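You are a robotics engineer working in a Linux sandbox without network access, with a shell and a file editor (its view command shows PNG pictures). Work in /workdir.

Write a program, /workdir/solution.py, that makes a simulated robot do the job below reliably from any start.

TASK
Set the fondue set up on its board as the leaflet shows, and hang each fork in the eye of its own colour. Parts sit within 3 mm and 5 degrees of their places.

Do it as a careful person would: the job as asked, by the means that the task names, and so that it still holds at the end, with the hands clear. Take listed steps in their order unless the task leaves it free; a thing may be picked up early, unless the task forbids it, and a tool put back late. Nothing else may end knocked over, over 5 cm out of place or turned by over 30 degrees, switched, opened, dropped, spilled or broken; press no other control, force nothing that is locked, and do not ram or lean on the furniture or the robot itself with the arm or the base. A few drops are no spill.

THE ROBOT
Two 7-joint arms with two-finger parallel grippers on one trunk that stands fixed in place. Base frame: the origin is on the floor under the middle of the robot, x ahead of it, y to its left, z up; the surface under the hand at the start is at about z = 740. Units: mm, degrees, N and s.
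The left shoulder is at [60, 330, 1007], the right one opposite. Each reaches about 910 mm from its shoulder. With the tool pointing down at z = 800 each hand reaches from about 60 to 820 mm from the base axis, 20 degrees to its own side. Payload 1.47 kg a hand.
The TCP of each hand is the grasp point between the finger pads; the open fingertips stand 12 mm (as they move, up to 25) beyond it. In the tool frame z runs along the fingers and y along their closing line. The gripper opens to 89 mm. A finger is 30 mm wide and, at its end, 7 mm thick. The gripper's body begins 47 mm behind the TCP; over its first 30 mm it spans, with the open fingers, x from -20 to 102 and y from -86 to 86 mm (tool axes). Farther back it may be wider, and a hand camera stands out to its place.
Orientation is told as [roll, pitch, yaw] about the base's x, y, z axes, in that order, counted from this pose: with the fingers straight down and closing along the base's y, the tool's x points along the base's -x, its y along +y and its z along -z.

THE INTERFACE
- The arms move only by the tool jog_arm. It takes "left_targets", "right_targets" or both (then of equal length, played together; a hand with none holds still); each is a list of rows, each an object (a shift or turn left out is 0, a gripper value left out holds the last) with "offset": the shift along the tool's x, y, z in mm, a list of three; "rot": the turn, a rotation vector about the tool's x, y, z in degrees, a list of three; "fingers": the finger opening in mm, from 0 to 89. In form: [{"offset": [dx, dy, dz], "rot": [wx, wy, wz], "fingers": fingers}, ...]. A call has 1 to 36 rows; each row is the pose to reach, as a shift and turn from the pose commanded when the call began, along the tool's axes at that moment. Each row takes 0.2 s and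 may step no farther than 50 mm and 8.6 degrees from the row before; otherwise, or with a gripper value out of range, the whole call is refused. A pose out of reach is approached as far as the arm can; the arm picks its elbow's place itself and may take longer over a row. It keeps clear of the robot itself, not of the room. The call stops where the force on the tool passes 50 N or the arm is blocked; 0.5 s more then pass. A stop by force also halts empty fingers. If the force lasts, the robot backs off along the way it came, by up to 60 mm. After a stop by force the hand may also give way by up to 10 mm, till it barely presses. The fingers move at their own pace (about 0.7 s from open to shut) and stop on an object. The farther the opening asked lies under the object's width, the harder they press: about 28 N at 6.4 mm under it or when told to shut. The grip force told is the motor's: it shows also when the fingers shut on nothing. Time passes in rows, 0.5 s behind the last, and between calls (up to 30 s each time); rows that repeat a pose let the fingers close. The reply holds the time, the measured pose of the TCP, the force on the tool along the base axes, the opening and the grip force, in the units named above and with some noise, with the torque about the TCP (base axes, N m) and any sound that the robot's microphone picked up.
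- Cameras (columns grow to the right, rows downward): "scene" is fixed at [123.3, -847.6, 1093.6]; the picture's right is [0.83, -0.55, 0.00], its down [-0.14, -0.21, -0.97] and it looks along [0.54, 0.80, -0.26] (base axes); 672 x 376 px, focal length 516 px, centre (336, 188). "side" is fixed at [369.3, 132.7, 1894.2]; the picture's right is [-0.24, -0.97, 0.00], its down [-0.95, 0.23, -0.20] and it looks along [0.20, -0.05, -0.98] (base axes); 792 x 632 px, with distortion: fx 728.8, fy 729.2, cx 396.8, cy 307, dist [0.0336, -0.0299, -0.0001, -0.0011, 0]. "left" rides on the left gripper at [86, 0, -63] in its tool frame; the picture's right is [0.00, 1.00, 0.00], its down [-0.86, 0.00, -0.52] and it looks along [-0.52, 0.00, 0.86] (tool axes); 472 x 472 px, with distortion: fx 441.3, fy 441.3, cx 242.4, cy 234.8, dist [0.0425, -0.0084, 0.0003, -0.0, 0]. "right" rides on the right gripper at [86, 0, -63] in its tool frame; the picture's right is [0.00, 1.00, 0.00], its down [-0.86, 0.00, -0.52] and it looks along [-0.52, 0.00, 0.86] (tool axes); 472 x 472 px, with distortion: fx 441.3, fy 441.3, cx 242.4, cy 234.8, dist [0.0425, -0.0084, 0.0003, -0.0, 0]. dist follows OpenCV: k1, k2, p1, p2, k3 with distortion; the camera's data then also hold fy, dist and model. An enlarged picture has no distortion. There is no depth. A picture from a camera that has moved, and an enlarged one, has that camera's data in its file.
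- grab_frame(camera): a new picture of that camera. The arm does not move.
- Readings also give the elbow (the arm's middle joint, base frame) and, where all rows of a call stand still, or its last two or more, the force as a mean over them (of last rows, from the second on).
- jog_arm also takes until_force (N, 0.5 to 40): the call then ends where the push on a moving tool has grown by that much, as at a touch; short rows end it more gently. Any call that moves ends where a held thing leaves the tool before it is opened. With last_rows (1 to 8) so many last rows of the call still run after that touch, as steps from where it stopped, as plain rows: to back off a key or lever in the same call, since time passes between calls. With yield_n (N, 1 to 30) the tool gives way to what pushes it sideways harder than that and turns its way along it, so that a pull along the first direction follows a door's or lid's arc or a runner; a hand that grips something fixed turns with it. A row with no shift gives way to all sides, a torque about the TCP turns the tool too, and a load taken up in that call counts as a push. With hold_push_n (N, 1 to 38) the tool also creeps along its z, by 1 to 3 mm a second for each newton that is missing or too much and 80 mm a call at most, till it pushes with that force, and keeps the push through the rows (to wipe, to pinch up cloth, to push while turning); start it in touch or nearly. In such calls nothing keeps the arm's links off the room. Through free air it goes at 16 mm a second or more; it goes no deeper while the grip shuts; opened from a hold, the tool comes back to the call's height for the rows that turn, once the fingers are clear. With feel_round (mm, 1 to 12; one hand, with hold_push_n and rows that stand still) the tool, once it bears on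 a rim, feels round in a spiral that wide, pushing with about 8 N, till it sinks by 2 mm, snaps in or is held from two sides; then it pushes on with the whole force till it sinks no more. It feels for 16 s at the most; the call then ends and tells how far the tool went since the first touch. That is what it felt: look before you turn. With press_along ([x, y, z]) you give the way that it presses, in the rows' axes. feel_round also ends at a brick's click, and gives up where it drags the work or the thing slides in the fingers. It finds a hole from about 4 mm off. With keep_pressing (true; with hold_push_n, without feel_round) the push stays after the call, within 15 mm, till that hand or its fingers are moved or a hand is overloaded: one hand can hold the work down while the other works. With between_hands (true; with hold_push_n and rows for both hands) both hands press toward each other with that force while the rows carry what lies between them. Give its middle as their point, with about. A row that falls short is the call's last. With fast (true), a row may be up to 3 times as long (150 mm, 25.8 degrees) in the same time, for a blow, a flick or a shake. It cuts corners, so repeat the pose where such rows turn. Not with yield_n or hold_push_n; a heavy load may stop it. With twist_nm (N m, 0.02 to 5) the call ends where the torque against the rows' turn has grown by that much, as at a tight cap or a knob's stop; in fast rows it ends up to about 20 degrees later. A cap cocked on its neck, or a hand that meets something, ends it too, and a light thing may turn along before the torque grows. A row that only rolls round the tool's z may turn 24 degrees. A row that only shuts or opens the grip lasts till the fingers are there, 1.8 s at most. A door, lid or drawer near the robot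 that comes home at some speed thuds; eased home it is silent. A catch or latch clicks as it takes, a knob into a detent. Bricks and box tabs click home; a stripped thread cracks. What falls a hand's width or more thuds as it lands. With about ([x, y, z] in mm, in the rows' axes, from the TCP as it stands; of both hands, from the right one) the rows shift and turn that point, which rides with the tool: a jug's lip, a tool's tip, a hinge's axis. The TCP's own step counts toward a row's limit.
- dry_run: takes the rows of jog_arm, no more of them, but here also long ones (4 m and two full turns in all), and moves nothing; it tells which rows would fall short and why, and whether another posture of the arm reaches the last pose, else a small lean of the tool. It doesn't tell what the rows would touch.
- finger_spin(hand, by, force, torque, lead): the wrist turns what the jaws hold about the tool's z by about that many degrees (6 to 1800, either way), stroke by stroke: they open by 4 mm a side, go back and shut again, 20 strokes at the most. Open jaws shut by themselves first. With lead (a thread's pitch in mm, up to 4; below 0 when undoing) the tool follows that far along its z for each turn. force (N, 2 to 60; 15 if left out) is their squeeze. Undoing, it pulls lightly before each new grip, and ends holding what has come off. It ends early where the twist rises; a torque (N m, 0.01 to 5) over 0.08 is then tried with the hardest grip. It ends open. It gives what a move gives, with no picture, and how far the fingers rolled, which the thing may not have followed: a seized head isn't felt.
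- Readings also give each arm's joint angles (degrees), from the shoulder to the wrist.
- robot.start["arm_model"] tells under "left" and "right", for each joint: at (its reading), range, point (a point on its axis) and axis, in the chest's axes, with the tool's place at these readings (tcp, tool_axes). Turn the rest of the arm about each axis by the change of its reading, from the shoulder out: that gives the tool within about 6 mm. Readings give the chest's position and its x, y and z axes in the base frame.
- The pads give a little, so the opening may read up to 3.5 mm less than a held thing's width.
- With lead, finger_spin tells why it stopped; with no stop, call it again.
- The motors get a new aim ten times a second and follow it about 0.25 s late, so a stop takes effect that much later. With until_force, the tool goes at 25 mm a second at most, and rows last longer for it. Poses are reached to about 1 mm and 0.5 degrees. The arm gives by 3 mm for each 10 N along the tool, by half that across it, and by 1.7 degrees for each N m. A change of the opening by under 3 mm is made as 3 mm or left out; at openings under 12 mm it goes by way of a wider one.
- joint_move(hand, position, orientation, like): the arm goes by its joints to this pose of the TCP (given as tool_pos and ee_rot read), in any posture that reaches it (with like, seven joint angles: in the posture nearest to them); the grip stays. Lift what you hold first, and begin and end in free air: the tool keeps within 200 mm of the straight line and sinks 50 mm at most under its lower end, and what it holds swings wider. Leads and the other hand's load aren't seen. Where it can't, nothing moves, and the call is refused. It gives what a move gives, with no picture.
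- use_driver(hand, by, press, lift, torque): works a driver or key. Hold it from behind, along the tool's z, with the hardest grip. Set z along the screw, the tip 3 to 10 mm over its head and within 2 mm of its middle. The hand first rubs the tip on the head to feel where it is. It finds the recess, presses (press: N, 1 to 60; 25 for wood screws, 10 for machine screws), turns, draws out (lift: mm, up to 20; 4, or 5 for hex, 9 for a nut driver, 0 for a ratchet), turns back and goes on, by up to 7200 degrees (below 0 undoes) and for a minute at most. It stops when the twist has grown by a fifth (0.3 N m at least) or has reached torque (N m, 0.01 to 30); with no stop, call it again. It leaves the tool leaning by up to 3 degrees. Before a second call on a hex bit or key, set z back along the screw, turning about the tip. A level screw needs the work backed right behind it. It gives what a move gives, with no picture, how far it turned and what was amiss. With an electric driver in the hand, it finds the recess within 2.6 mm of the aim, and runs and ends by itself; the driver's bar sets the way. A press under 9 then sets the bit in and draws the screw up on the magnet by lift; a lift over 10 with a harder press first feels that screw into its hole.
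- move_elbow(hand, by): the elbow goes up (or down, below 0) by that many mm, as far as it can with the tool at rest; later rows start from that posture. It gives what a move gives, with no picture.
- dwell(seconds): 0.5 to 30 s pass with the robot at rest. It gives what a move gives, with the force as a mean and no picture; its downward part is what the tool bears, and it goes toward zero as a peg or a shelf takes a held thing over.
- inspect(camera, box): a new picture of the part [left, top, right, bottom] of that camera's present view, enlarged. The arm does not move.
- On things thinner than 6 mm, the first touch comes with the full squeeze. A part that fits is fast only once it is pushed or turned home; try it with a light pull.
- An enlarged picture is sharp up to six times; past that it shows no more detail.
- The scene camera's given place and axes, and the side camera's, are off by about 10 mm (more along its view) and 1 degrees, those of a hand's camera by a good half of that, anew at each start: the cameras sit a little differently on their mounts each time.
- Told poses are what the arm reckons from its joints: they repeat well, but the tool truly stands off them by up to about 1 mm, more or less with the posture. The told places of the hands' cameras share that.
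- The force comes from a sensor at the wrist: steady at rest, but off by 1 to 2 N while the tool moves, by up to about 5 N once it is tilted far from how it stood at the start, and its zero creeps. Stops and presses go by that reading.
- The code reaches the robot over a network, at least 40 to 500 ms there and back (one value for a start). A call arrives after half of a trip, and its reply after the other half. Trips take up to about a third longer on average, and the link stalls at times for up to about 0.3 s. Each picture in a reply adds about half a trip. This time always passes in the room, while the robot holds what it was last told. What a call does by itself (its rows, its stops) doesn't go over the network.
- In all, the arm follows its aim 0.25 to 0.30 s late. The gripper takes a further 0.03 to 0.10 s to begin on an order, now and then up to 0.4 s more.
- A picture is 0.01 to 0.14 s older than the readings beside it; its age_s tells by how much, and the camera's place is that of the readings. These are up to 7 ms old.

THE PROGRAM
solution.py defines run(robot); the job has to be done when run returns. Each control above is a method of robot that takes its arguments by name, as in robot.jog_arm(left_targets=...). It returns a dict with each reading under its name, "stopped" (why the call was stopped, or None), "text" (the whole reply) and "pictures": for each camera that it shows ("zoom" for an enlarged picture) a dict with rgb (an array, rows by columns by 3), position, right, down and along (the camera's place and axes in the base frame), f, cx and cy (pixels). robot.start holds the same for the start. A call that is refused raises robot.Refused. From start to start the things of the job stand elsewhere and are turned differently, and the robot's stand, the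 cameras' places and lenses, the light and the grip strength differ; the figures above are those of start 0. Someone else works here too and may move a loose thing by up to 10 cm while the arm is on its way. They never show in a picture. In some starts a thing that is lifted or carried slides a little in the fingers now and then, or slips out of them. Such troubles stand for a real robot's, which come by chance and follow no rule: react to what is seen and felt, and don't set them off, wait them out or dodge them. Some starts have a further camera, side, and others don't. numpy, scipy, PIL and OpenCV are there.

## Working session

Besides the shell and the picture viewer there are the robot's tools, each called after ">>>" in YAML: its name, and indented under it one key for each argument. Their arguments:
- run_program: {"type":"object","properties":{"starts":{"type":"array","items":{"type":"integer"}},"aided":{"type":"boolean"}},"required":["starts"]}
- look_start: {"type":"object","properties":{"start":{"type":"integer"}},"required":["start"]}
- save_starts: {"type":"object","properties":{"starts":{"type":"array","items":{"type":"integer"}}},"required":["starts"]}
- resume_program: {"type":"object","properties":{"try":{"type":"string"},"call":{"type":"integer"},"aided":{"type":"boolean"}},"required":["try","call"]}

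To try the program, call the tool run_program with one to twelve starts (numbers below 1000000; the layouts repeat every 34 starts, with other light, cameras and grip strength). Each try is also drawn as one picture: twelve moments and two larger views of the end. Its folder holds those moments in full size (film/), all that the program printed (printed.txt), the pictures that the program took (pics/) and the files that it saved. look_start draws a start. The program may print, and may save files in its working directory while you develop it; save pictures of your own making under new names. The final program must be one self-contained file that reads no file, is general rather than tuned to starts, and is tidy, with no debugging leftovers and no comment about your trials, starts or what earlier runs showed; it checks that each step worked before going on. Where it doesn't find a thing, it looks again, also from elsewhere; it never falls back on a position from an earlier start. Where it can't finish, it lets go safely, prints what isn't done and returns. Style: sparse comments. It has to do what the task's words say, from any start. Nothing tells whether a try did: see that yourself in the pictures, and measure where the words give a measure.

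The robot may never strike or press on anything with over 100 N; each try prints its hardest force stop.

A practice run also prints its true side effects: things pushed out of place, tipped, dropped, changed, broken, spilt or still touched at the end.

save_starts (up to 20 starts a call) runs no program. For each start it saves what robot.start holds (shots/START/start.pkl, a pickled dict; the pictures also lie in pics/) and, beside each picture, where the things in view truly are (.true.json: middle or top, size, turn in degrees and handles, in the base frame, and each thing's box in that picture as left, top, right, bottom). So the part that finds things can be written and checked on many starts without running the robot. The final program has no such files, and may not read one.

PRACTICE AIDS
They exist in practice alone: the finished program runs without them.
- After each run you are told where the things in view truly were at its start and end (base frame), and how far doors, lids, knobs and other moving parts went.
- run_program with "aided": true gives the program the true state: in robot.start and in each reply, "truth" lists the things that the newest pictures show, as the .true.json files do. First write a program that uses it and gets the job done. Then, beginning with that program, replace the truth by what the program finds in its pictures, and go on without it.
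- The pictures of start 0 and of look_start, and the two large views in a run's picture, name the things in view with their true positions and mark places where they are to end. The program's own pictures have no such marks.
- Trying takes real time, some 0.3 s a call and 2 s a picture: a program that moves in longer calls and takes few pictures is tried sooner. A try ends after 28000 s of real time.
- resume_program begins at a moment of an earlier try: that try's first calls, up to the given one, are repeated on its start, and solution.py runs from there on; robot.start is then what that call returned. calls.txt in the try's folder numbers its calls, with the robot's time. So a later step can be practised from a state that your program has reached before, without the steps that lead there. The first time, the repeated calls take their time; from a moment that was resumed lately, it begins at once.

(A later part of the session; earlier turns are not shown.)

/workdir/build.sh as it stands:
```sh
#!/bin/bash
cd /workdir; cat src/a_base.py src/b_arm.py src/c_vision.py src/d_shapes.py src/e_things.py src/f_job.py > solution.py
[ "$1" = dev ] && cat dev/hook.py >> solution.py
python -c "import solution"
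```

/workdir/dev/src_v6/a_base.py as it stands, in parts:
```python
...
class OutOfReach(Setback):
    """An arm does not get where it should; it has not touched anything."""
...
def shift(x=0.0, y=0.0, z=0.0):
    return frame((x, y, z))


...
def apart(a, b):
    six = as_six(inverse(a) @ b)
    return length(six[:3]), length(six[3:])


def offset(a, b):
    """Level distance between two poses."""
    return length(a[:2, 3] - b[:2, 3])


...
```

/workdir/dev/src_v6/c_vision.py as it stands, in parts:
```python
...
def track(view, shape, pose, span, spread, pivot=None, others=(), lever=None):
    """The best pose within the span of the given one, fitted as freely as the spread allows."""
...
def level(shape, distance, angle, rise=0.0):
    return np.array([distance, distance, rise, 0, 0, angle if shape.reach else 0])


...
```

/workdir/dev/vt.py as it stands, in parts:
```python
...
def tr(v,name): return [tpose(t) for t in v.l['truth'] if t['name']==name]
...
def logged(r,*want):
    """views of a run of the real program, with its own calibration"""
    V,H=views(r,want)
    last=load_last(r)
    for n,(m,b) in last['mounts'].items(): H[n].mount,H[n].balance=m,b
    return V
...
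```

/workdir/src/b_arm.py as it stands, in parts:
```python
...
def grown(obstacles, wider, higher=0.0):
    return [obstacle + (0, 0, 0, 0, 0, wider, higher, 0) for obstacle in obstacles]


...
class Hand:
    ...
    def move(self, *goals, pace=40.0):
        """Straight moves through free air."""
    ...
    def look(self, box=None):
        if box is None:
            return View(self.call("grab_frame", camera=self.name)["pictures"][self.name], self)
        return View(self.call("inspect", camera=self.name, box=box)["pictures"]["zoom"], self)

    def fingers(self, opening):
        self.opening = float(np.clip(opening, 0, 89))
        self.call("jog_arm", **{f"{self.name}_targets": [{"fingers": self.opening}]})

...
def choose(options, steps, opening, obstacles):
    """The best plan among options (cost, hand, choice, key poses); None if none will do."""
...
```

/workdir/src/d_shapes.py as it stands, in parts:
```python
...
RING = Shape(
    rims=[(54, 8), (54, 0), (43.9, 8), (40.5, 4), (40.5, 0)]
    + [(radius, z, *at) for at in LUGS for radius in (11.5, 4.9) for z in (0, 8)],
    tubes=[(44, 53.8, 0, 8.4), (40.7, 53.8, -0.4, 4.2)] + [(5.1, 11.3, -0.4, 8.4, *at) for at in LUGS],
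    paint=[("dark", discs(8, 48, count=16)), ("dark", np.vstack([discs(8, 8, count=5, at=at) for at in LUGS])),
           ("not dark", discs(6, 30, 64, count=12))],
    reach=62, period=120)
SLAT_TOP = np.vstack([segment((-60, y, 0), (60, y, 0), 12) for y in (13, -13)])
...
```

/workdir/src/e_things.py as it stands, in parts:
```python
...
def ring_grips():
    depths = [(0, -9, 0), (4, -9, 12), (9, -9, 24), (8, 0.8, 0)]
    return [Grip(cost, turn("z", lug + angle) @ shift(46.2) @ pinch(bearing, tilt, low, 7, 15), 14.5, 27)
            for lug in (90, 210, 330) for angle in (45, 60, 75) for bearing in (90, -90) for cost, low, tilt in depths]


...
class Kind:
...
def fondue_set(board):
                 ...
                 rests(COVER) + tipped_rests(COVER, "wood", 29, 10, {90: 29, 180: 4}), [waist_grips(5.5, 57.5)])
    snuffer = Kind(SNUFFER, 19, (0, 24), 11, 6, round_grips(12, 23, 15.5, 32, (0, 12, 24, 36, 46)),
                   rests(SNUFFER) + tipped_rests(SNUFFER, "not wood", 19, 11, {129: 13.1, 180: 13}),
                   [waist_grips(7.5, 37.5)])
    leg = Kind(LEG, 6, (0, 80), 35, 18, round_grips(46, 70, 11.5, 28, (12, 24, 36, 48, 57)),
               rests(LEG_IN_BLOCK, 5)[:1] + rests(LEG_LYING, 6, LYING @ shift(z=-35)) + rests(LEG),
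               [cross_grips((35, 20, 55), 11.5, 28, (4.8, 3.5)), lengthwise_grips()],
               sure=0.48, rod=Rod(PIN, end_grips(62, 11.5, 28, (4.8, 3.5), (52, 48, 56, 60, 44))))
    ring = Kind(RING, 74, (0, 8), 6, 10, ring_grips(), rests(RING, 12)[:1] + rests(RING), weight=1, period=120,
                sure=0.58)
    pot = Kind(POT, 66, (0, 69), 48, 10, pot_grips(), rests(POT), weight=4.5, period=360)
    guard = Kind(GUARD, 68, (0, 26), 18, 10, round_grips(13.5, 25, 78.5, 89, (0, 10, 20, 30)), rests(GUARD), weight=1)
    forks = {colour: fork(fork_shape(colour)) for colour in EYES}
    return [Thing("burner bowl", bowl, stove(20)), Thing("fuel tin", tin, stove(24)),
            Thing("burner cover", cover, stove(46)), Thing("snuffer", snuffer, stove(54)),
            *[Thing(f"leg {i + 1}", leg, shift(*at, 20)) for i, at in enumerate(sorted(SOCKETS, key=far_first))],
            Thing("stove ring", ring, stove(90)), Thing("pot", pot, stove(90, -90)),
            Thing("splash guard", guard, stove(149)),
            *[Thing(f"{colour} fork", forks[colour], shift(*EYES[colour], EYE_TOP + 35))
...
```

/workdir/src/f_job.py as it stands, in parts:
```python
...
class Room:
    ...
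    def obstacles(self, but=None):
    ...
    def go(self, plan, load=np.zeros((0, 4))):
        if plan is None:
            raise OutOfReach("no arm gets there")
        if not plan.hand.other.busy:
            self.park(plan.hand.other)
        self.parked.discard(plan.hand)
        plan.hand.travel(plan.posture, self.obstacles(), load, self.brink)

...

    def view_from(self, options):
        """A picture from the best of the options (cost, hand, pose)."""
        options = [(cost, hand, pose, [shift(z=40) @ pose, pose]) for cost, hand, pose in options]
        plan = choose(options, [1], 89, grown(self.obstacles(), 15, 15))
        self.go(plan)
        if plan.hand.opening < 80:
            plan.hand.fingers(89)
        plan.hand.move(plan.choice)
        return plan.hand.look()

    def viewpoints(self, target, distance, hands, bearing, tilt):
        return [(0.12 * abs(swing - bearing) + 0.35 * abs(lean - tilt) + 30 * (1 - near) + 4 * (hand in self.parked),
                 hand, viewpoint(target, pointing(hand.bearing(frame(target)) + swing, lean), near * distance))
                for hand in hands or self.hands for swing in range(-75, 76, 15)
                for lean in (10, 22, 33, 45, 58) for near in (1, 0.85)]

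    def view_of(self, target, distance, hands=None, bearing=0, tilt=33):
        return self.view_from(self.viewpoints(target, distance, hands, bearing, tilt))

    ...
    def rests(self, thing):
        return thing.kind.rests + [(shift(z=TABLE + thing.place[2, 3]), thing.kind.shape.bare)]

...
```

```bash
cd /workdir; sed -n 381,750p src/f_job.py; cat dev/hook.py; cat dev/a6.py dev/vt.py dev/chk.py
```

```text
    """Points for the underside of a load. They keep it low and over bare table, where a fall does little harm."""
    t, aside = np.linspace(0, 1, 9)[:, None], unit(np.cross(goal - start, (0, 0, 1)))
    ways = np.array([start + (goal - start) * t + aside * 3 * t * (1 - t) * (a + (b - a) * t)
                     for a, b in itertools.product(range(-300, 301, 60), repeat=2)]) * (1, 1, 0)
    steps, levels = np.diff(ways, axis=1), TABLE + np.arange(45, 330, 10)
    ground = ways[:, :-1, None] + steps[:, :, None] * np.linspace(0, 1, 4)[:, None]
    points = ground[..., None, :] + np.outer(levels, (0, 0, 1))
    clear = (room_gaps(points, 22, grown(obstacles, radius)) > 0) & (room_gaps(points + (0, 0, 150), 95, obstacles) > 0)
    heights = levels[(~clear[..., :-1]).sum(-1).max(-1)]
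    risks = 60 * (room_gaps(ground, radius, obstacles) < 10) + 200 * ramp(ground[..., 0], brink + 150, brink + 40)
    best = (length(steps) * (heights - TABLE + 30 + risks.mean(-1))).sum(1).argmin()
    ways[best, :, 2] = np.maximum(np.r_[start[2], heights[best]], np.r_[heights[best], goal[2]])
    return ways[best]


class Job(Room):
    """Puts the things in their places."""

    def pick_keys(self, thing, grip):
        tool = thing.pose @ grip.pose
        return [thing.kind.viewpoint(thing.pose, tool), tool @ shift(z=-LOOK_BACK), tool]

    def leave_keys(self, thing, goal, tool):
        return [tool, tool @ shift(z=-45), thing.kind.viewpoint(goal, tool)]

    def usable(self, thing, grips):
        """(cost, hand, grip) for the grips that keep the fingers off the table; what has failed costs more."""
        def dread(hand, tool):
            return sum(5 * (other is hand) + 20 * likeness(tool, failed) for other, failed in thing.misses)

        return [(grip.cost + 3 * (hand in self.parked) + dread(hand, thing.pose @ grip.pose), hand, grip)
                for hand in self.hands for grip in grips if grip.clears(thing.pose)]

    def plan_direct(self, thing):
        if not lies(thing.pose):
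            return self.plan_carry(thing, self.board @ thing.place, thing.kind.period, thing.kind.grips)
        return self.plan_lift(thing) if thing.kind.rod else None

    def plan_carry(self, thing, goal, period, grips):
        """One of the grips, and a way to the goal; this may be turned about the vertical by whole periods."""
        kind, start, obstacles, options = thing.kind, thing.pose, self.obstacles(but=thing), []
        attitudes = between(start, turn("z", yaw_of(start) - yaw_of(goal)) @ goal, np.minimum(np.arange(9) / 4, 1))
        hang, sweep = max(map(kind.depth, attitudes)), max(kind.sweep, lies(start) * np.abs(kind.extent).max())
        ends = start[:3, 3] + (0, 0, 50 - hang), goal[:3, 3] + (0, 0, min(kind.engage, 25) + 35 - hang)
        points = carry_way(*ends, sweep, obstacles, self.brink)

        @cache
        def way(spin, lift):
            return np.array([frame(point + (0, 0, hang + lift), (turn("z", spin * i / 8) @ attitude)[:3, :3])
                             for i, (point, attitude) in enumerate(zip(points, attitudes))])

        for cost, hand, grip in self.usable(thing, grips):
            tool, natural = start @ grip.pose, hand.bearing(goal) - hand.bearing(start)
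            swing = abs(wrap(yaw_of(tool) + 180 - hand.bearing(tool)))
            if (swing > 100 and lean_of(tool) < 165 and lean_of(start) < 5) or not grip.clears(goal):
                continue
            first, pick = wrap(yaw_of(goal) - yaw_of(start), period) if period else natural, self.pick_keys(thing, grip)
            for spin in [first + n * (period or 30) for n in range(-2, 3) if abs(first + n * period) < 280]:
                end = at_height(way(spin, 0)[-1], goal[2, 3])
                leave, bother = self.leave_keys(thing, end, end @ grip.pose), 0.04 * swing + 0.03 * abs(spin - natural)
                options += [(cost + bother + 0.3 * lift, hand, (grip, way(spin, lift), end),
                             [*pick, *way(spin, lift) @ grip.pose, *leave]) for lift in (0, 80)]
        return choose(options, [2, 3, 2] + [2] * 8 + [2, 2, 2], grips[0].opening, obstacles)

    def plan_lift(self, thing):
        """A grip on a lying rod, for a hand that can also stand it in its place."""
        grips, options = thing.kind.rod.end_grips, []
        for (cost, hand, grip), outwards in itertools.product(self.usable(thing, grips), (0, -70, 90)):
            raised = shift(*spot(hand.bearing(thing.pose), outwards), 170) @ thing.pose
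            way = [shift(z=50) @ thing.pose, raised]
            keys = self.pick_keys(thing, grip) + [pose @ grip.pose for pose in way]
            risk = max(0, self.brink + 90 - raised[0, 3]) / 5 + abs(outwards) / 40
            options.append((cost + risk, hand, (grip, way, None), keys))
        while options:
            plan = choose(options, [2, 3, 2, 4], grips[0].opening, self.obstacles(but=thing))
            if plan is None or self.plan_stand(plan.hand, thing, plan.choice[0]):
                return plan
            options = [option for option in options if option[1] is not plan.hand]
        return None

    def plan_stand(self, hand, thing, grip):
        """A side from which to bring the thing, upright, over its place."""
        place, obstacles, options = self.board @ thing.place, self.obstacles(but=thing), []
        for swing in range(-105, 106, 15):
            goal = standing(*place[:3, 3], hand.bearing(place) + swing + 180)
            above = shift(z=thing.kind.engage + 10) @ goal
            before = above @ shift(120, 0, 30)
            tips = segment(*[apply(pose, [(0, 0, thing.kind.extent[0])])[0] for pose in (before, above)], 20)
            if room_gaps(tips, 0, obstacles).min() > 8:
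                keys = [before @ grip.pose, above @ grip.pose] + self.leave_keys(thing, goal, goal @ grip.pose)
                options.append((0.1 * abs(swing), hand, None, keys))
        return choose(options, [3, 5, 2, 2], grip.opening, obstacles)

    def free_spots(self, thing, lean, near):
        """Some poses on the table, with this lean, that are clear of everything; the handiest come first."""
        kind, obstacles, spots = thing.kind, self.obstacles(but=thing), []
        for x, y in itertools.product(range(400, 700, 30), range(-540, 541, 30)):
            goal = shift(x, y, TABLE + kind.depth(turn("y", lean))) @ turn("y", -lean)
            free = room_gaps(kind.axis(goal, 8) * (1, 1, 0), kind.sweep, obstacles).min()
            if free > (40 if lean else 25) and x > self.brink + 100:
                spots.append((np.hypot(x - 530, abs(y) - 330) + 0.3 * offset(goal, near), goal))
        return [goal for _, goal in sorted(spots, key=lambda entry: entry[0])[:32:4]]

    def plan_stopover(self, thing):
        """A way to a spot from which the thing can go on. A tipped part is righted as far as a hand can turn it."""
        kind, start, lean = thing.kind, thing.pose, lean_of(thing.pose)
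        families, stages = [kind.grips], [(0, 0, 0)]
        if kind.rod and (kind.hangs or lean > 8):
            families = kind.lying_grips
            stages = [(90, 360, roll) for roll in ((0, 45, -45, 90, -90) if lean < 70 else (0,))]
        elif lies(start):
            families = kind.lying_grips
            stages = [(to, 90, 0) for to in (0, 20, 40, 90) if 45 < lean - to < 112] + [(lean, 360, 0)]
        for to, period, roll in stages:
            thing.pose = start @ turn("z", roll)
            for goal in self.free_spots(thing, to, start):
                plans = [self.plan_carry(thing, goal, period, grips) for grips in families]
                plan = max(filter(None, plans), key=lambda plan: plan.score, default=None)
                if plan and ((to and not kind.rod) or self.plan_direct(replace(thing, pose=plan.choice[2], misses=[]))):
                    return plan
        thing.pose = start
        return None

    def pick(self, plan, thing):
        """Takes the thing; gives its pose in the tool's frame."""
        hand, grip, planned = plan.hand, plan.choice[0], thing.pose
        self.go(plan)
        hand.width = grip.width
        hand.fingers(grip.opening)
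        for step, span in enumerate((12, 5)):
            hand.move(self.pick_keys(thing, grip)[step])
            self.confirm(hand.look(), thing, span)
        if offset(thing.pose, planned) > 9:
            raise Setback("it has been moved")
        tool = thing.pose @ grip.pose
        hand.move(tool @ shift(z=-42))
        if hand.feel(tool, 5, 4) and apart(hand.pose, tool)[0] > 6:
            raise Setback(f"the fingers met something {apart(hand.pose, tool)[0]:.0f} mm short of it")
        hand.fingers(0)
        if not hand.holds:
            raise Setback(f"the fingers closed to {hand.gap:.0f} mm")
        held = inverse(hand.pose) @ thing.pose
        return shift(y=inverse(grip.pose)[1, 3] - held[1, 3]) @ held

    def measure_held(self, view, kind, held):
        """Where the held thing is; it may have slid between the pads."""
        shape, pads = kind.shape.bare, view.tool @ shift(z=16)
        span, spread = (2, 1.5, 2, 0, 0, 0), np.array([1, 1, 1, 0.4, 1.2, 0.4])
        if kind.period:  # pinched at its rim, it droops and swings
            span, spread = (0, 0, 2, 4, 0, 6), np.array([0.5, 1, 1, 2.5, 1.2, 3])
        firm = track(view, shape, view.tool @ held, span, spread, pads, lever=50).pose
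        spread = np.maximum(spread, (3, 0, 3, 0, 3, 0))
        slid = track(view, shape, firm, (13, 0, 13, 0, 14, 0), spread, pads, lever=50).pose
        merit, doubt = partial(view.evidence, shape, par=0.1), 0.07 * len(view.outline(shape, firm)[0])
        if kind.rod:
            slid = swung(view, kind, slid, merit)
        return slid if merit(slid) > merit(firm) + doubt else firm

    def measure_fork(self, view, kind, held):
        """The handle's end shows where a held fork is, but only an enlarged picture of the rest how it leans."""
        pads, spread = view.tool @ shift(z=16), (3, 1, 3, 0.4, 1, 0.4)
        squared = held @ turn("z", yaw_of(inverse(held)))  # two flats of the handle lie on the pads
        pose = track(view, FORK_END, view.tool @ squared, (13, 0, 13, 0, 0, 0), spread, pads).pose
        ends = view.project(kind.axis(pose, 2))
        half = np.ptp(ends, axis=0).max() / 2 + 52
        middle = np.clip(ends.mean(0) - (0, 8), half, view.size - half)
        close = view.hand.look(np.r_[middle - half, middle + half].astype(int).tolist())
        pose = track(close, FORK_END, pose, (1, 0.5, 1, 0, 0, 0), spread, pads).pose
        ray = unit(kind.axis(pose, 2)[1] - close.camera[:3, 3])
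        merit = partial(close.evidence, FORK_BODY, step=0.35, par=0.1)
        fits = [swung(close, kind, shift(*depth * ray) @ pose, merit) for depth in range(-9, 10, 3)]
        pose = max(fits, key=lambda fit: close.evidence(kind.shape, fit) + merit(fit))
        needed = np.clip(0.3 * len(close.outline(FORK_BODY, pose)[0]), 10, 28)
        if merit(pose) < needed or judge(close, FORK_END, pose).edges < 0.3:
            raise Setback("it cannot be made out between the pads")
        return close, pose

    def sight(self, hand, thing, held, board=None):
        """Measures the held thing, in the tool's frame, and the board with one look."""
        kind, view = thing.kind, hand.look()
        close, pose = self.measure_fork(view, kind, held) if kind.hangs else (view, self.measure_held(view, kind, held))
        seen = inverse(view.tool) @ pose
        others = [(kind.shape, pose)]
        if board is None:
            return seen, self.measure_board(view, others)
        span, spread = level(BOARD, 2 * kind.hangs, 0), level(BOARD, 0.5, 0.1)
        return seen, track(close, BOARD_EDGES, board, span, spread, close.middle, others + self.placed(board)).pose

    def witness(self, hand, thing, held):
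        """Measures the held thing against the board with the other hand's camera, which sees all of it."""
        kind, pose, arm = thing.kind, hand.pose @ held, [(Balls(hand.balls()), np.eye(4))]
        looks, others = kind.shape.bare, arm + [(self.scene(), self.board)]
        marks = apply(pose, np.vstack([points for _, points in looks.paint]))
        options = [(cost + 80 * hidden(marks, tool @ CAMERA, others).mean(), other, tool)
                   for cost, other, tool in self.viewpoints(kind.middle(pose), 330, [hand.other], 0, 58)]
        thing.pose = pose
        try:
            view = self.view_from(options)
        finally:
            self.park(hand.other)
            thing.pose = None
        seen = judge(view, looks, locate([view], looks, pose, kind.centre, 0, others), others)
        if seen.edges < 0.65 or seen.share < 0.4:
            raise OutOfReach("the other hand has no view of it")
        board = self.measure_board(view, arm + [(looks, seen.pose)])
        return inverse(hand.pose) @ self.board @ inverse(board) @ seen.pose, self.board

    def lower(self, hand, kind, tool):
        """Goes down until the thing bears, and past a catch; gives how far above the tool's pose it ends."""
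        for force in (kind.weight + 3, kind.weight + 8):
            stages = [(kind.engage - 25, 1.5), (8, 5)] * (kind.engage > 40) + [(-5 - force, 1.5)]
            if not any(hand.feel(shift(z=height) @ tool, force, pace)
                       for height, pace in stages if tool[2, 3] + height < hand.aim[2, 3]):
                self.board_in_doubt = True
                raise Setback("nothing bears it in its place")
            if not hand.holds:
                raise Setback("it slipped out")
            high = hand.pose[2, 3] - tool[2, 3]
            if not 2.2 < high < min(kind.engage + 1, 100):
                break
        return high

    def deliver(self, hand, thing, held):
        """Brings the held thing from above its place into it; gives its pose."""
        kind = thing.kind
        snug = min(max(kind.engage / 2, kind.engage - 7), 15)
        held, board = self.sight(hand, thing, held)
        for attempt in range(3):
            for again in (True, False):
                goal = turned_like(self.weighed(board, kind) @ thing.place, hand.pose @ held, kind.period)
                hand.move(shift(z=kind.engage + 10) @ goal @ inverse(held), pace=25)
                if again:
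                    held, board = self.sight(hand, thing, held, board)
                    hand.aim = hand.pose
                if again and kind.shape is POT:
                    with suppress(OutOfReach):
                        held, board = self.witness(hand, thing, held)
            miss = goal @ shift(*spot(120 * attempt, min(attempt, 1)))
            if self.lower(hand, kind, miss @ inverse(held)) <= snug:
                return goal
            hand.move(at_height(hand.aim, (goal @ inverse(held))[2, 3] + kind.engage + 10), pace=15)
        self.board_in_doubt = True
        raise Setback("it does not go in")

    def let_go(self, hand, thing, pose):
        hand.fingers(hand.width + 10)
        hand.move(*self.leave_keys(thing, pose, hand.aim)[1:])
< truncated lines 248-315 >
...    """Puts down whatever the fingers are shut on, and rises into free air."""
        if hand.busy:
            if hand.pinches:
                hand.feel(at_height(hand.aim, TABLE + 25), 6, 5)
            hand.fingers(hand.gap + 11)
        for back in (0, 50):
            with suppress(Setback):
                pose = hand.aim @ shift(z=-back)
                return hand.move(pose, at_height(pose, max(pose[2, 3], TABLE + 250)), pace=25)

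    def fit(self, thing):
        """Brings the thing into its place, with several tries; gives what is amiss, or None."""
        hints, trouble, patience = [], None, 16
        while patience > 0:
            patience -= 1
            try:
                if self.board_in_doubt:
                    self.refind_board()
                if self.pose_of(thing) is None:
                    self.find(thing, hints)
                if thing.sits is None:
                    hints, trouble = [thing.pose], "it sits badly"
                    self.transfer(thing)
                if thing.sits is not None:
                    return None
            except Setback as setback:
                trouble, thing.pose = setback, None
                patience -= 3 * isinstance(setback, DeadEnd)
                for hand in set(self.hands) - self.parked:
                    hints = [hand.pose] + hints[-1:]
                    self.withdraw(hand)
        return trouble

    def work(self):
        self.survey()
        for thing in self.things:
            trouble = self.fit(thing)
            if trouble:
                print(f"The {thing.name} is not in place: {trouble}")
                if not thing.kind.hangs:
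                    return


def run(robot):
    job = Job(robot)
    try:
        job.work()
    except Setback as setback:
        print("Stopped:", setback)
    for hand in sorted(job.hands, key=lambda hand: hand in job.parked):
        with suppress(Setback):
            job.park(hand)
    undone = [thing.name for thing in job.things if thing.sits is None] if job.things else ["everything"]
    print("Not done: " + ", ".join(undone) if undone else "The fondue set is up.")


# ---- dev logging
import pickle as _pk, time as _time, traceback as _tb
np.set_printoptions(precision=1,suppress=True,linewidth=190)
class _Log:
    def __init__(s, r): s.r=r; s.start=r.start; s.Refused=r.Refused; s.log=[]; s.last=dict(r.start); s.truth=r.start.get('truth') or []; s.tag='survey'; s.n=0; s.hand='left'; s.p0=0; s.f=open('out.txt','w')
    def say(s,*a,loud=False):
        t=' '.join(str(x) for x in a); print('[%d %.0fs]'%(s.n,s.last['time_s']),t,file=s.f,flush=True)
        if loud: print('[%d]'%s.n,t[:150])
    def __getattr__(s, n):
        def f(**k):
            s.n+=1
            o=getattr(s.r,n)(**k)
            s.last.update({a:b for a,b in o.items() if a not in('pictures','truth')})
            if o.get('truth') is not None: s.truth=o['truth']
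            for c,p in (o.get('pictures') or {}).items():
                s.log.append(dict(tag=s.tag,call=s.n,hand=k.get('camera'),pic={a:b for a,b in p.items() if a!='rgb'},read={a:b for a,b in s.last.items() if a not in('pictures','truth','text','arm_model')},truth=o.get('truth'),extra=dict(EXTRA)))
            if o.get('stopped') and 'changed by as much' not in o['stopped']: s.say('   [stopped]',o['stopped'][:75] if 'left the tool' not in o['stopped'] else 'left the tool','moved',(np.array(o[s.hand+'_tool_pos'])-s.p0).round(),'gap',o[s.hand+'_finger_gap'],loud=True)
            t=o.get('text') or ''
            if 'sound' in t or 'hear' in t: s.say('   [sound]',[l for l in t.split('\n') if 'sound' in l or 'hear' in l])
            return o
        return f
EXTRA={}; _R=None; _S=[]; _J=None
_TN={'snuffer':'burner snuffer','pot':'fondue pot'}
def _tp(t):
    c=np.array(t['centre']); z=t['foot_top_z'][0]; n=t['name']
    if n=='stove ring': return standing(c[0],c[1],c[2]-4,t['yaw'])@shift(0,-9.7)
    if n=='fondue pot': return standing(c[0],c[1],z,t['yaw']-90)@shift(-30)
    if 'fork' in n: return shift(*c) if t['foot_top_z'][1]-z>100 else standing(*c,t['yaw']+90)@shift(-57.5)
    if 'board' in n: return standing(c[0],c[1],z,t['yaw'])@shift(100)
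    return standing(c[0],c[1],z,0)
def _err(name,pose):
    n=_TN.get(name,'stove leg' if 'leg' in name else name.replace(' fork',' fondue fork')); T=[_tp(t) for t in _R.truth if t['name']==n]
    if not T or pose is None: return ''
    T=min(T,key=lambda T:offset(T,pose)); return 'err%s'%(pose-T)[:3,3]
_track=track
def track(*a,**k): s=_track(*a,**k); _S.append(s); return s
def _sc(): t=' '.join('%.2f/%.2f'%(s.edges,s.paint) for s in _S[-6:]); _S.clear(); return t
def _wrap(cls,name,after=None,before=None):
    old=getattr(cls,name)
    def f(self,*a,**k):
        if before: before(self,*a,**k)
        try: r=old(self,*a,**k)
        except Setback as e:
            if not hasattr(e,'told'): e.told=1; _R.say('  SETBACK',_R.tag,'in',name+':',str(e)[:45] if 'left the tool' not in str(e) else 'slip',_sc(),loud=True)
            raise
        if after: after(self,r,*a,**k)
        return r
    setattr(cls,name,f)
def _tag(t,**ex): _R.tag=t; EXTRA.clear(); EXTRA.update(ex,mounts={h.name:(h.mount,h.balance) for h in _J.hands},board=_J.board,leaflet=_J.leaflet,things={t.name:(t.pose,t.sits) for t in _J.things})
def _nm(t): return t.name.replace(' ','_')
_wrap(Room,'calibrate',lambda s,r,h:_R.say('mount',h.name,as_six(h.mount),_err('fondue board',s.board),_sc()),lambda s,h:_tag('board'))
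_wrap(Room,'find_board',lambda s,r,v:_R.say('board found',s.board[:3,3],'%.1f'%yaw_of(s.board),_err('fondue board',s.board),_sc()))
_wrap(Room,'survey',lambda s,r:_R.say('brink','[np.float64(%.1f)'%s.brink,'leaflet',s.leaflet[:2,3],'missing',[t.name for t in s.things if t.pose is None],_sc()[:0]))
_wrap(Room,'find',lambda s,r,t,h:_R.say('  found',t.name,_rel(s,t),_err(t.name,s.pose_of(t)),_sc()[:0],loud=t.sits is None),lambda s,t,h:_tag('find '+_nm(t)))
_wrap(Room,'confirm',lambda s,r,v,t,sp:_R.say('  confirm',_sc(),_err(t.name,t.pose)))
_wrap(Room,'verify',lambda s,r,v,t,p:_R.say('  verify',t.name,r,_sc(),t.sits is not None and (t.sits-t.place)[:3,3],_err(t.name,s.pose_of(t)),loud=False))
def _rel(s,t):
    p=s.pose_of(t)
    if p is None: return ''
    return '%s rel %s lean %.1f yaw %.1f'%('sits' if t.sits is not None else 'loose',(inverse(s.board@t.place)@p)[:3,3],lean_of(p),wrap(yaw_of(p)-yaw_of(s.board@t.place),t.kind.period or 360))
_wrap(Room,'examine',lambda s,r,t,g,e=():(_R.say('  examine',t.name,len(g),t.kind.middle(g[0][0]).round(),r and 'e%.2f p%.2f lean %.0f %s'%(r.seen.edges,r.seen.paint,lean_of(r.seen.pose),_err(t.name,r.seen.pose)),_sc()[:0]),_tag('find '+_nm(t))),lambda s,t,g,e=():_tag('examine '+_nm(t),pose=g[0][0],n_earlier=len(e)))
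_wrap(Job,'pick',lambda s,r,p,t:(_R.say('  picked gap',p.hand.gap,'force',_R.last[p.hand.name+'_finger_force']),setattr(_R,'hand',p.hand.name),setattr(_R,'p0',p.hand.pose[:3,3])),lambda s,p,t:(_tag('look '+_nm(t),grip=p.choice[0].pose),_R.say(t.name,p.hand.name,'tilt %.0f margin %.0f'%(180-lean_of(t.pose@p.choice[0].pose),p.margin))))
_wrap(Job,'sight',lambda s,r,h,t,held,b=None:_R.say('  sight',_sc(),'held moved',as_six(inverse(held)@r[0]),'SLID' if length(as_six(inverse(held)@r[0]))>4 else '','board',(r[1]@t.place-s.board@t.place)[:2,3],'%.1f'%wrap(yaw_of(r[1])-yaw_of(s.board)),_err('fondue board',r[1])),lambda s,h,t,held,b=None:_tag(('sight ' if b is None else 'hover ')+_nm(t),held=held))
_judge=judge; _LJ=[None]
def judge(*a,**k): _LJ[0]=_judge(*a,**k); return _LJ[0]
def _wit(s,r,h,t,held):
    P=h.pose@r[0]; T=[x for x in _R.truth if x['name']=='fondue pot']; B=[x for x in _R.truth if x['name']=='fondue board']; e=''
    if T and B: e='err rel board %s tilt %s/%.1f yaw %.1f'%(apply(inverse(_tp(B[0])),[T[0]['centre']])[0]-apply(inverse(s.board)@P,[(30,0,34.5)])[0],T[0]['tilt'],lean_of(P),wrap(T[0]['yaw']-B[0]['yaw']-90-yaw_of(P)+yaw_of(s.board)))
    _R.say('  witness moved',as_six(inverse(held)@r[0]),e,_sc(),loud=False)
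_wrap(Job,'witness',_wit,lambda s,h,t,held:_tag('witness '+_nm(t),pose=h.pose@held,balls=h.balls()))
_wrap(Job,'lower',lambda s,r,h,k,tool:_R.say('  lower' if r<6 else '  lower %s HIGH'%_R.tag,'%.1f'%r,_R.last[h.name+'_contact_force'],loud=r>=6))
_wrap(Job,'let_go',None,lambda s,h,t,p:_tag('after '+_nm(t),pose=p))
_wrap(Job,'set_down',lambda s,r,h,t,p,held:_R.say('  set down',t.name,p[:3,3],'lean %.0f'%lean_of(p),loud=True))
for _n in ('transfer','deliver','withdraw','refind_board'): _wrap(Job,_n)
PRESET=0; UPTO=99
_fs=fondue_set
def fondue_set(b):
    T=_fs(b)
    for t in T[:PRESET]: t.sits=t.place
    return T[:UPTO]
_id=Room.identify
def _idn(s,v):
    keep=s.things; pre=[t for t in keep if t.sits is not None]
    for t in pre: t.pose=s.board@t.sits
    _id(s,v)
Room.identify=_idn
ALWAYS=False
if ALWAYS:
    _v=Room.verify
    def _vv(s,v,t,p):
        _v(s,v,t,p); t.sits=None; return False
    Room.verify=_vv
_init=Job.__init__
def _i(s,r):
    global _J; _init(s,r); _J=s
Job.__init__=_i
_run=run
def run(robot):
    global _R; _R=_Log(robot)
    try: _run(_R)
    finally:
        import resource; _pk.dump(_R.log,open('log.pkl','wb')); print('rss',resource.getrusage(0).ru_maxrss//1000,'time %.0f'%_R.last['time_s'])
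from vt import *
V=[v for v in logged('../runs/031_start106') if 215<v.l['call']<362 and ('look' in v.tag or 'examine' in v.tag)]
ims=[]
for v in V:
    P=tr(v,'stove ring')
    if not P: continue
    s=track(v,RING,P[0],level(RING,3,2),level(RING,2,2))
    if s.share<.5: continue
    ims.append(label(crop(v,RING,s.pose,380,.55),'%d %s %.2f %.2f'%(v.l['call'],v.tag[:4],s.edges,s.paint)))
ims=ims[:8]
while len(ims)%4: ims.append(0*ims[0])
cv2.imwrite('m.png',np.vstack([np.hstack(ims[i:i+4]) for i in range(0,len(ims),4)]))
import sys,time; sys.path[:0]=['/workdir/dev']
from lg import *
exec(''.join(open('/workdir/src/'+f).read() for f in ('a_base.py','b_arm.py','c_vision.py','d_shapes.py','e_things.py','f_job.py')))
np.set_printoptions(precision=2,suppress=True,linewidth=190)
class FH:
    def __init__(s,n): s.name=n; s.mount=np.eye(4); s.balance=np.ones(3,np.float32)
def views(run,want=None):
    L=load(run); H={n:FH(n) for n in('left','right')}; V=[]
    for l in L:
        if want and not any(w in l['tag'] for w in want): continue
        h=H[l['hand']]; r=l['read']; h.gap=r[h.name+'_finger_gap']; h.pose=frame(r[h.name+'_tool_pos'])
        v=View(l['pic'],h); v.tag=l['tag']; v.l=l; V.append(v)
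    return V,H
FORK={c:fork_shape(c) for c in EYES}
SH={'fondue board':BOARD,'burner bowl':BOWL,'fuel tin':TIN,'burner cover':COVER,'burner snuffer':SNUFFER,'stove leg':LEG,'stove ring':RING,'fondue pot':POT,'splash guard':GUARD,**{c+' fondue fork':FORK[c] for c in EYES}}
NM=dict(bowl='burner bowl',tin='fuel tin',cover='burner cover',snuffer='burner snuffer',leg='stove leg',ring='stove ring',pot='fondue pot',guard='splash guard',**{c:c+' fondue fork' for c in EYES})
LIE=turn('y',-90); OLDFORK=shift(-57.5)@LIE
def tpose(t):
    c=np.array(t['centre']); z=t['foot_top_z'][0]; n=t['name']
    if n=='stove ring': return standing(c[0],c[1],c[2]-4,t['yaw'])@shift(0,-9.7)
    if n=='fondue pot': return standing(c[0],c[1],z,t['yaw']-90)@shift(-30)
    if 'fork' in n: return standing(*c,t['yaw']+90)@OLDFORK
    if 'board' in n: return standing(c[0],c[1],z,t['yaw'])@shift(100)
    return standing(c[0],c[1],z,0)
def draw(v,shape,pose,sc=1,im=None,col=(255,0,255),others=(),gamma=1):
    if im is None: im=cv2.resize((v.rgb[...,::-1]**gamma*255).astype(np.uint8),None,fx=sc,fy=sc,interpolation=cv2.INTER_CUBIC)
    P=v.outline(shape,pose,others,6)[0]
    for u in (v.project(apply(pose,P))+.5)*sc-.5:
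        cv2.circle(im,(int(u[0]*16),int(u[1]*16)),10,col,-1,cv2.LINE_AA,4)
    return im
RUNS=['/workdir/runs/011_start%d'%i for i in (2,3,4,6,8,22)]+['/workdir/runs/009_start30']
def tr(v,name): return [tpose(t) for t in v.l['truth'] if t['name']==name]
def calib(V,H,verbose=False):
    for n,h in H.items():
        S=[v for v in V if v.hand is h and v.tag=='survey']; h.balance=white_balance(S[0])
        B=[v for v in V if v.hand is h and v.tag=='board']+[S[2],S[3]]; T=tr(B[0],'fondue board')[0]
        B=[v for v in B if tr(v,'fondue board') and offset(tr(v,'fondue board')[0],T)<2]
        ss=[track(v,BOARD,T,level(BOARD,18,3,12),(10,10,10,1,1,3)) for v in B]
        keep=[i for i,s in enumerate(ss) if s.share>.3 and s.edges>.35]
        if not keep: continue
        flat=standing(*ss[keep[0]].pose[:3,3],yaw_of(ss[keep[0]].pose))
        poses=[ss[i].pose for i in keep]
        pose,corr,mis=calibrate([B[i] for i in keep],BOARD,poses,at_height(flat,TABLE)); h.mount=corr
        if verbose: print(n,len(keep),'mount',as_six(corr),'mis %.2f'%mis,'err',as_six(inverse(T@shift(-100))@pose@shift(-100))[[0,1,5]],[(round(float(s.edges),2),round(float(s.share),2)) for s in ss],np.array([judge(B[i],BOARD,pose).edges for i in keep]))
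import functools,pickle,os
def ready(r,*want):
    V,H=views(r,want); f='/workdir/dev/cal_%s.pkl'%os.path.basename(r)
    if os.path.exists(f):
        for n,(m,b) in pickle.load(open(f,'rb')).items(): H[n].mount,H[n].balance=m,b
    else:
        V2,H2=views(r,('survey','board')); calib(V2,H2)
        for n in H: H[n].mount,H[n].balance=H2[n].mount,H2[n].balance
        pickle.dump({n:(h.mount,h.balance) for n,h in H.items()},open(f,'wb'))
    return V
def crop(v,shape,pose,size=400,gamma=.7,others=(),pad=1.15):
    P=v.project(apply(pose,v.outline(shape,pose,others,3)[0])); lo,hi=P.min(0),P.max(0); c=(lo+hi)/2; w=(hi-lo).max()*pad+8; sc=size/w
    M=np.array([[sc,0,size/2-sc*c[0]],[0,sc,size/2-sc*c[1]]]); im=cv2.warpAffine((v.rgb[...,::-1]**gamma*255).astype(np.uint8),M,(size,size),flags=cv2.INTER_CUBIC)
    for u in v.project(apply(pose,v.outline(shape,pose,others,9/sc)[0]))@M[:,:2].T+M[:,2]:
        cv2.circle(im,(int(u[0]*16),int(u[1]*16)),14,(255,0,255) ,-1,cv2.LINE_AA,4)
    return im
def label(im,t): cv2.putText(im,t,(4,14),0,.45,(0,255,255),1,cv2.LINE_AA); return im
def logged(r,*want):
    """views of a run of the real program, with its own calibration"""
    V,H=views(r,want)
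    last=load_last(r)
    for n,(m,b) in last['mounts'].items(): H[n].mount,H[n].balance=m,b
    return V
def load_last(r): return pickle.load(open(rundir(r)+'/log.pkl','rb'))[-1]['extra']
def state(v):
    e=v.l['extra']; J=Job.__new__(Job); J.surveyed=True; J.parked=set(); J.board=e['board']; J.leaflet=e['leaflet']; J.things=fondue_set(J.board)
    for t in J.things: t.pose,t.sits=e['things'][t.name]
    return J,{t.name.replace(' ','_'):t for t in J.things}
# reads pasted end-truth? no: summarises out.txt of runs
import sys,glob,re
for r in sorted(glob.glob(sys.argv[1])):
    L=open(r+'/out.txt').read().split('\n')
    print(r[-14:],'slid',sum('SLID' in l for l in L),'setbacks',sum('SETBACK' in l for l in L),'examines',sum('examine' in l for l in L),'verifyF',[l.split('verify ')[1].split(' False')[0] for l in L if 'verify' in l and 'False' in l])
```

View /workdir/dev/m.png

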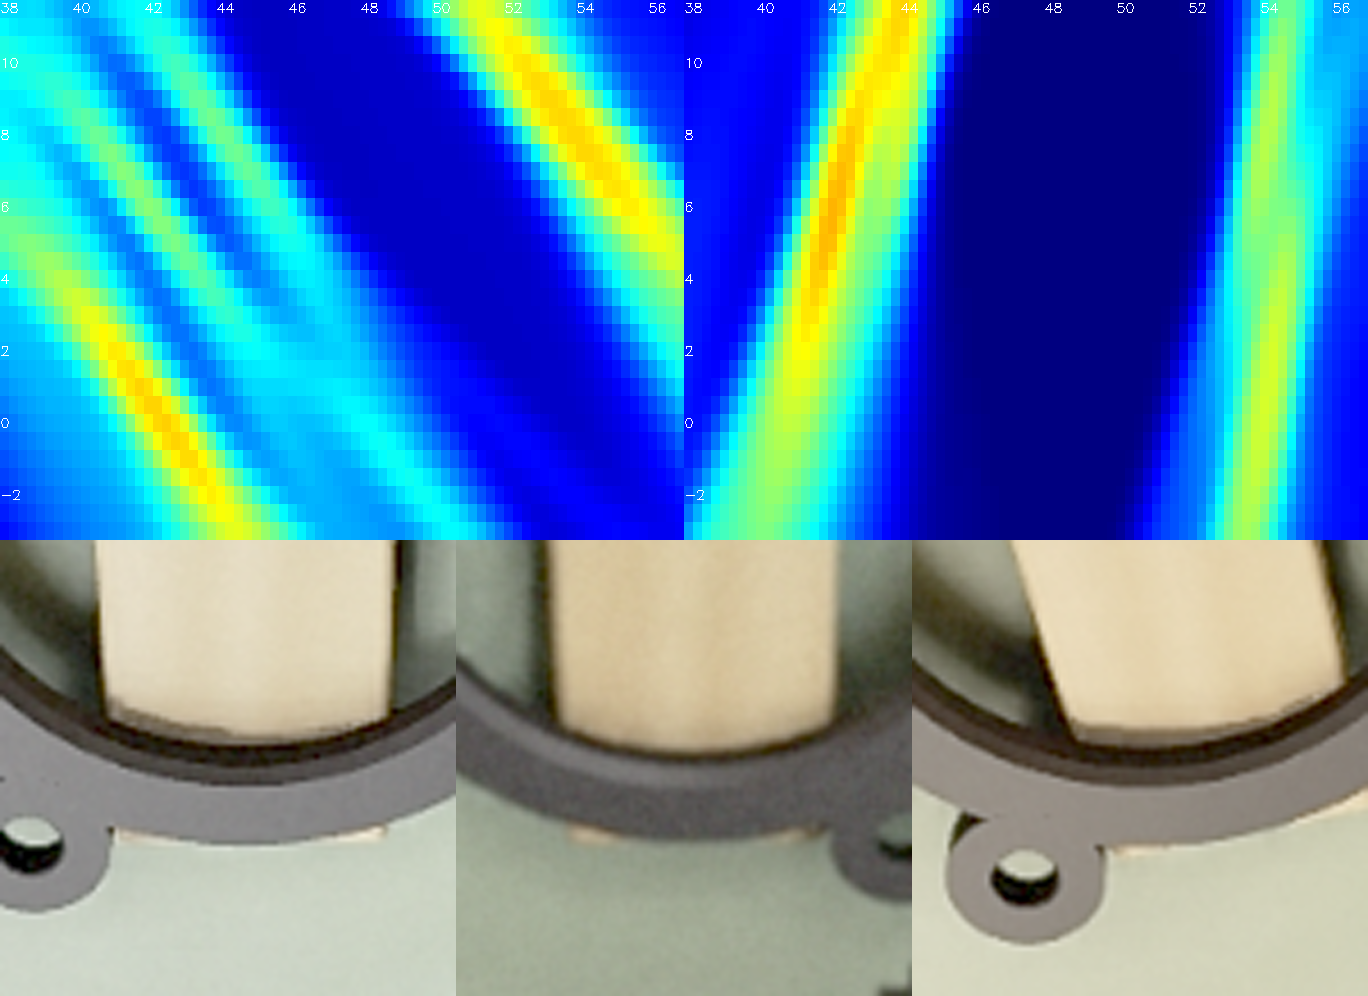

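```bash
cd /workdir; sed -n 626,697p src/f_job.py; cat dev/a7.py
```

```text
        hand.fingers(hand.width + 10)
        hand.move(*self.leave_keys(thing, pose, hand.aim)[1:])

    def transfer(self, thing):
        """One try at bringing a loose thing into its place, or to a spot from which that can be done."""
        kind, direct = thing.kind, self.plan_direct(thing)
        detour = self.plan_stopover(thing) if direct is None or len(thing.misses) % 4 == 3 else None
        plan = detour or direct
        if plan is None:
            raise DeadEnd("no hand can take it to its place")
        hand, (grip, way, end), planned = plan.hand, plan.choice, thing.pose
        thing.misses.append((hand, planned @ grip.pose))
        held = self.pick(plan, thing)
        origin, thing.pose, lifted = thing.pose, None, None
        way = np.array([origin @ inverse(planned) @ way[0], *way[1:]])
        try:
            for stretch in np.array_split(way, 3 if kind.shape is RING else 1):
                hand.move(*stretch @ inverse(held), pace=25)
                if not hand.holds:
                    raise Setback("it has slipped")
            if detour:
                self.set_down(hand, thing, end, held)
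                thing.misses.clear()
                return self.find(thing, [end])
            if lies(origin):
                lifted = Plan(hand, None, hand.posture)
                self.go(self.plan_stand(hand, thing, grip), kind.balls(held))
            goal = self.deliver(hand, thing, held)
        except Setback:
            hand.call("dwell", seconds=1)
            if hand.holds:
                self.take_back(hand, thing, held, way, lifted)
                self.set_down(hand, thing, origin, held)
            elif hand.pinches:
                self.find_room(hand, thing, held)
            raise
        self.let_go(hand, thing, goal)
        thing.misses.pop()
        thing.placings += 1
        if kind.shape is POT or not self.verify(hand.look(), thing, goal):
            self.find(thing, [goal])

    def take_back(self, hand, thing, held, way, lifted):
        """Retraces the way of the held thing; lifted is where a rod was before it was stood up."""
        pose, clear = hand.aim @ held, self.board @ thing.place @ shift(z=thing.kind.engage + 30)
        if offset(pose, clear) < 20 and pose[2, 3] < clear[2, 3]:
            hand.move(at_height(pose, clear[2, 3]) @ inverse(held), pace=25)
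        if lifted:
            self.go(lifted, thing.kind.balls(held))
        nearest = length((way - hand.aim @ held)[:, :3, 3]).argmin()
        hand.move(*way[nearest::-1] @ inverse(held), pace=25)

    def find_room(self, hand, thing, held):
        """Takes a thing that has swung between the pads over a free spot. A ring on edge is leaned right side up."""
        lean = turn("x", -50 * np.sign(held[1, 3]) * (thing.kind.shape is RING))
        tools = [(0.5 * i, goal @ shift(z=30) @ pointing(bearing, 0) @ lean @ shift(z=-thing.kind.sweep))
                 for i, goal in enumerate(self.free_spots(thing, 0, hand.pose)) for bearing in range(-180, 180, 30)]
        options = [(cost, hand, shift(z=90) @ tool, [shift(z=90) @ tool, shift(z=-25) @ tool]) for cost, tool in tools]
        plan = choose(options, [3], hand.gap + 11, self.obstacles())
        self.go(plan, np.array([(0, 0, thing.kind.sweep, thing.kind.sweep)]))
        hand.move(plan.choice, pace=25)

    def set_down(self, hand, thing, pose, held):
        tool = pose @ inverse(held)
        hand.move(shift(z=35) @ tool, pace=25)
        hand.feel(shift(z=-14 - thing.kind.weight) @ tool, thing.kind.weight + 3)
        self.let_go(hand, thing, pose)

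    def withdraw(self, hand):
        """Puts down whatever the fingers are shut on, and rises into free air."""
        if hand.busy:
            if hand.pinches:
from vt import *
import glob
OUT=replace(RING,rims=[r for r in RING.rims if r[0]>50 or len(r)>2])
R=np.arange(38,57,.25); Z=np.arange(-3,12,.5); M=np.zeros((2,len(Z),len(R))); n=0; ims=[]
for r in sorted(glob.glob('../runs/03*_*')+glob.glob('../runs/029_*')):
    for v in logged(r,'look stove_ring'):
        P=tr(v,'stove ring')
        if not P or abs(P[0][2,3]-752)>.6: continue
        s=track(v,OUT,P[0],level(RING,3,2),(2,2,1,0,0,2)); eye=(inverse(s.pose)@v.camera)[:3,3]
        if s.edges<.45: continue
        n+=1; C=circle(1,0,120); far=(C[:,:2]@unit(eye[:2]))<-.5; near=(C[:,:2]@unit(eye[:2]))>.5
        for k,m in enumerate((far,near)):
            T=np.cross((0,0,1),C[m])
            for i,z in enumerate(Z):
                for j,rad in enumerate(R): M[k,i,j]+=v.edge_score(s.pose[None],C[m]*rad+(0,0,z),T)[0]
        if n%6==1 and len(ims)<3: 
            c=v.project(apply(s.pose,[np.r_[-44*unit(eye[:2]),4]]))[0].astype(int); ims.append(cv2.resize((v.rgb[max(0,c[1]-50):c[1]+50,max(0,c[0]-50):c[0]+50,::-1]**.5*255).astype(np.uint8),(456,456),interpolation=cv2.INTER_CUBIC))
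M/=n; print(n)
o=[cv2.applyColorMap(cv2.resize(np.uint8(np.clip(m[::-1],0,1)*255),None,fx=9,fy=18,interpolation=cv2.INTER_NEAREST),cv2.COLORMAP_JET) for m in M]
for im in o:
    for rad in range(38,57,2): cv2.putText(im,str(rad),(int((rad-38)*36),12),0,.45,(255,255,255),1)
    for z in range(-2,12,2): cv2.putText(im,str(z),(0,int((11.5-z)*36+13)),0,.45,(255,255,255),1)
cv2.imwrite('m.png',np.vstack([np.hstack(o),np.hstack(ims)]))
```

```bash
cd /workdir; cp -r src dev/src_v7; cat > dev/a8.py <<'E'
from vt import *
import glob
NEW=replace(RING,rims=[(54, 8), (54, 0), (43.9, 8), (42, 6), (42, 0)]+[r for r in RING.rims if len(r)>2],tubes=[(44, 53.8, 0, 8.4), (42.2, 53.8, -0.4, 6.2)]+RING.tubes[2:])
NEW2=replace(NEW,rims=[r for r in NEW.rims if r!=(42,6)])
rows=[]
for r in sorted(glob.glob('../runs/03*_*')+glob.glob('../runs/029_*')):
    for v in logged(r,'look stove_ring'):
        P=tr(v,'stove ring')
        if not P or abs(P[0][2,3]-752)>.6: continue
        o=[]
        for S in (RING,NEW,NEW2):
            s=track(v,S,P[0],level(RING,3,2),level(RING,3,2)); o+=[s.edges,offset(s.pose,P[0])]
        rows.append(o)
rows=np.array(rows); print(len(rows)); print(rows.mean(0)); print(rows.min(0)); print(rows.max(0)); print(np.percentile(rows,10,axis=0))
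E
cd dev; OMP_NUM_THREADS=1 python a8.py
```

```text
38
[0.53 0.76 0.62 0.74 0.63 0.77]
[0.35 0.08 0.4  0.1  0.43 0.14]
[0.72 2.1  0.79 2.13 0.82 2.16]
[0.44 0.33 0.51 0.33 0.52 0.34]
```

```bash
cd /workdir; python - <<'E'
p='src/d_shapes.py'; s=open(p).read()
s=s.replace("(43.9, 8), (40.5, 4), (40.5, 0)]","(43.9, 8), (42, 6), (42, 0)]").replace("(40.7, 53.8, -0.4, 4.2)","(42.2, 53.8, -0.4, 6.2)")
s=s.replace("    reach=62, period=120)","    reach=62, period=120, contrast=0.9)")
open(p,'w').write(s)
p='src/e_things.py'; s=open(p).read()
s=s.replace("""    ring = Kind(RING, 74, (0, 8), 6, 10, ring_grips(), rests(RING, 12)[:1] + rests(RING), weight=1, period=120,
                sure=0.58)
""","""    ring = Kind(RING, 74, (0, 8), 6, 10, ring_grips(), rests(RING, 12)[:1] + rests(RING), weight=1, period=120)
""")
open(p,'w').write(s)
p='src/f_job.py'; s=open(p).read()
old=s[s.index("    def view_from(self, options):"):s.index("    def viewpoints(self")]
new='''    def view_from(self, options):
        """A picture from the best of the options (cost, hand, pose) that an arm gets to."""
        options = [(cost, hand, pose, [shift(z=40) @ pose, pose]) for cost, hand, pose in options]
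        for _ in range(3):
            plan = choose(options, [1], 89, grown(self.obstacles(), 15, 15))
            if plan is None:
                break
            with suppress(OutOfReach):
                self.go(plan)
                if plan.hand.opening < 80:
                    plan.hand.fingers(89)
                plan.hand.move(plan.choice)
                return plan.hand.look()
            options = [option for option in options
                       if option[1] is not plan.hand or apart(option[2], plan.choice)[1] > 20]
        raise OutOfReach("no camera gets there")

'''
s=s.replace(old,new)
open(p,'w').write(s)
E
grep -n "contrast" src/*.py; grep -n "SETBACK\|examine\|found" runs/031_start106/out.txt | head -40
```

```text
src/c_vision.py:47:    contrast: float = 1.0  # the share of its edges that can be expected to show
src/c_vision.py:196:        """Edge directions as doubled angles, weighed by contrast."""
src/c_vision.py:322:    edges = view.edge_score(pose[None], points, tangents)[0] / shape.contrast
src/c_vision.py:412:    return Sighting(pose, np.average(edges, weights=weights) / shape.contrast, paint, shares.sum())
src/d_shapes.py:75:    reach=62, period=120, contrast=0.9)
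src/e_things.py:91:        found += rests(replace(shape, paint=paint, reach=radius * (lean < 180), contrast=0.62), height, pose)
src/f_job.py:292:            fits.append((0.8 if kind.rod else 0.9, free, replace(looks.bare, contrast=1)))
src/f_job.py:294:                 agreement(views, own if own.contrast < 1 else own.bare, fit, others), own)
1:[27 37s] board found [568.8  -5.7 740. ] -91.4 err[-1.5 -2.7 -0. ] 0.50/0.94 0.49/0.98 0.87/1.00 0.79/1.00
45:[169 302s]   examine leg 1 1 [635. 156. 795.] e0.53 p0.99 lean 0 err[-0.3 -0.6 -0. ] 
46:[169 302s]   found leg 1 sits rel [0.3 0.5 0. ] lean 0.0 yaw 112.8 err[ 0.7 -1.   0. ] 
55:[197 348s]   examine leg 2 1 [544. 212. 795.] e0.52 p0.94 lean 0 err[-0.1 -0.9 -0. ] 
56:[197 348s]   found leg 2 sits rel [0.1 0.4 0. ] lean 0.0 yaw 117.1 err[ 0.9 -0.7  0. ] 
67:[223 391s]   SETBACK look stove_ring in confirm: it is not as it was 0.35/0.88
68:[261 421s]   SETBACK examine stove_ring in examine: the left hand fell short by 3 mm and 8 degree 0.33/0.84 0.16/0.76 0.42/0.85 0.11/0.78 0.06/0.75 0.14/0.73
69:[328 526s]   SETBACK examine stove_ring in find: it is not to be seen 0.15/0.66 0.10/0.59 0.09/0.83 0.07/0.61 0.10/0.69 0.13/0.64
70:[355 561s]   examine stove ring 3 [357. 351. 758.] e0.67 p0.92 lean 0 err[-0.6  0.2 -0. ] 
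71:[355 561s]   found stove ring loose rel [-187.1 -221.2  -78. ] lean 0.0 yaw 0.4 err[-0.6  0.2 -0. ] 
88:[407 659s]   examine pot 1 [543. 159. 878.] e0.95 p0.63 lean 0 err[ 0.4 -0.2  1. ] 
89:[407 659s]   found pot sits rel [ 0.1  0.7 -0. ] lean 0.0 yaw 0.1 err[ 2.1 -0.3  1. ] 
135:[549 889s]   SETBACK look white_fork in transfer: slip 
136:[563 910s]   examine white fork 6 [ 440. -157.  761.] e0.75 p1.00 lean 90 err[-1.1 -0.5 -0. ] 
137:[563 910s]   found white fork loose rel [ 173.6  -94.7 -159. ] lean 90.0 yaw 95.0 err[-1.1 -0.5 -0. ] 
140:[573 929s]   SETBACK look white_fork in pick: the right hand fell short by 37 mm and 1 degr 
141:[586 950s]   examine white fork 6 [ 440. -156.  761.] e0.75 p1.00 lean 90 err[-0.5 -0.3 -0. ] 
142:[586 950s]   found white fork loose rel [ 173.4  -94.1 -159. ] lean 90.0 yaw 95.6 err[-0.5 -0.3 -0. ] 
```

```bash
cd /workdir; ./build.sh dev
```

```text
(no output)
```

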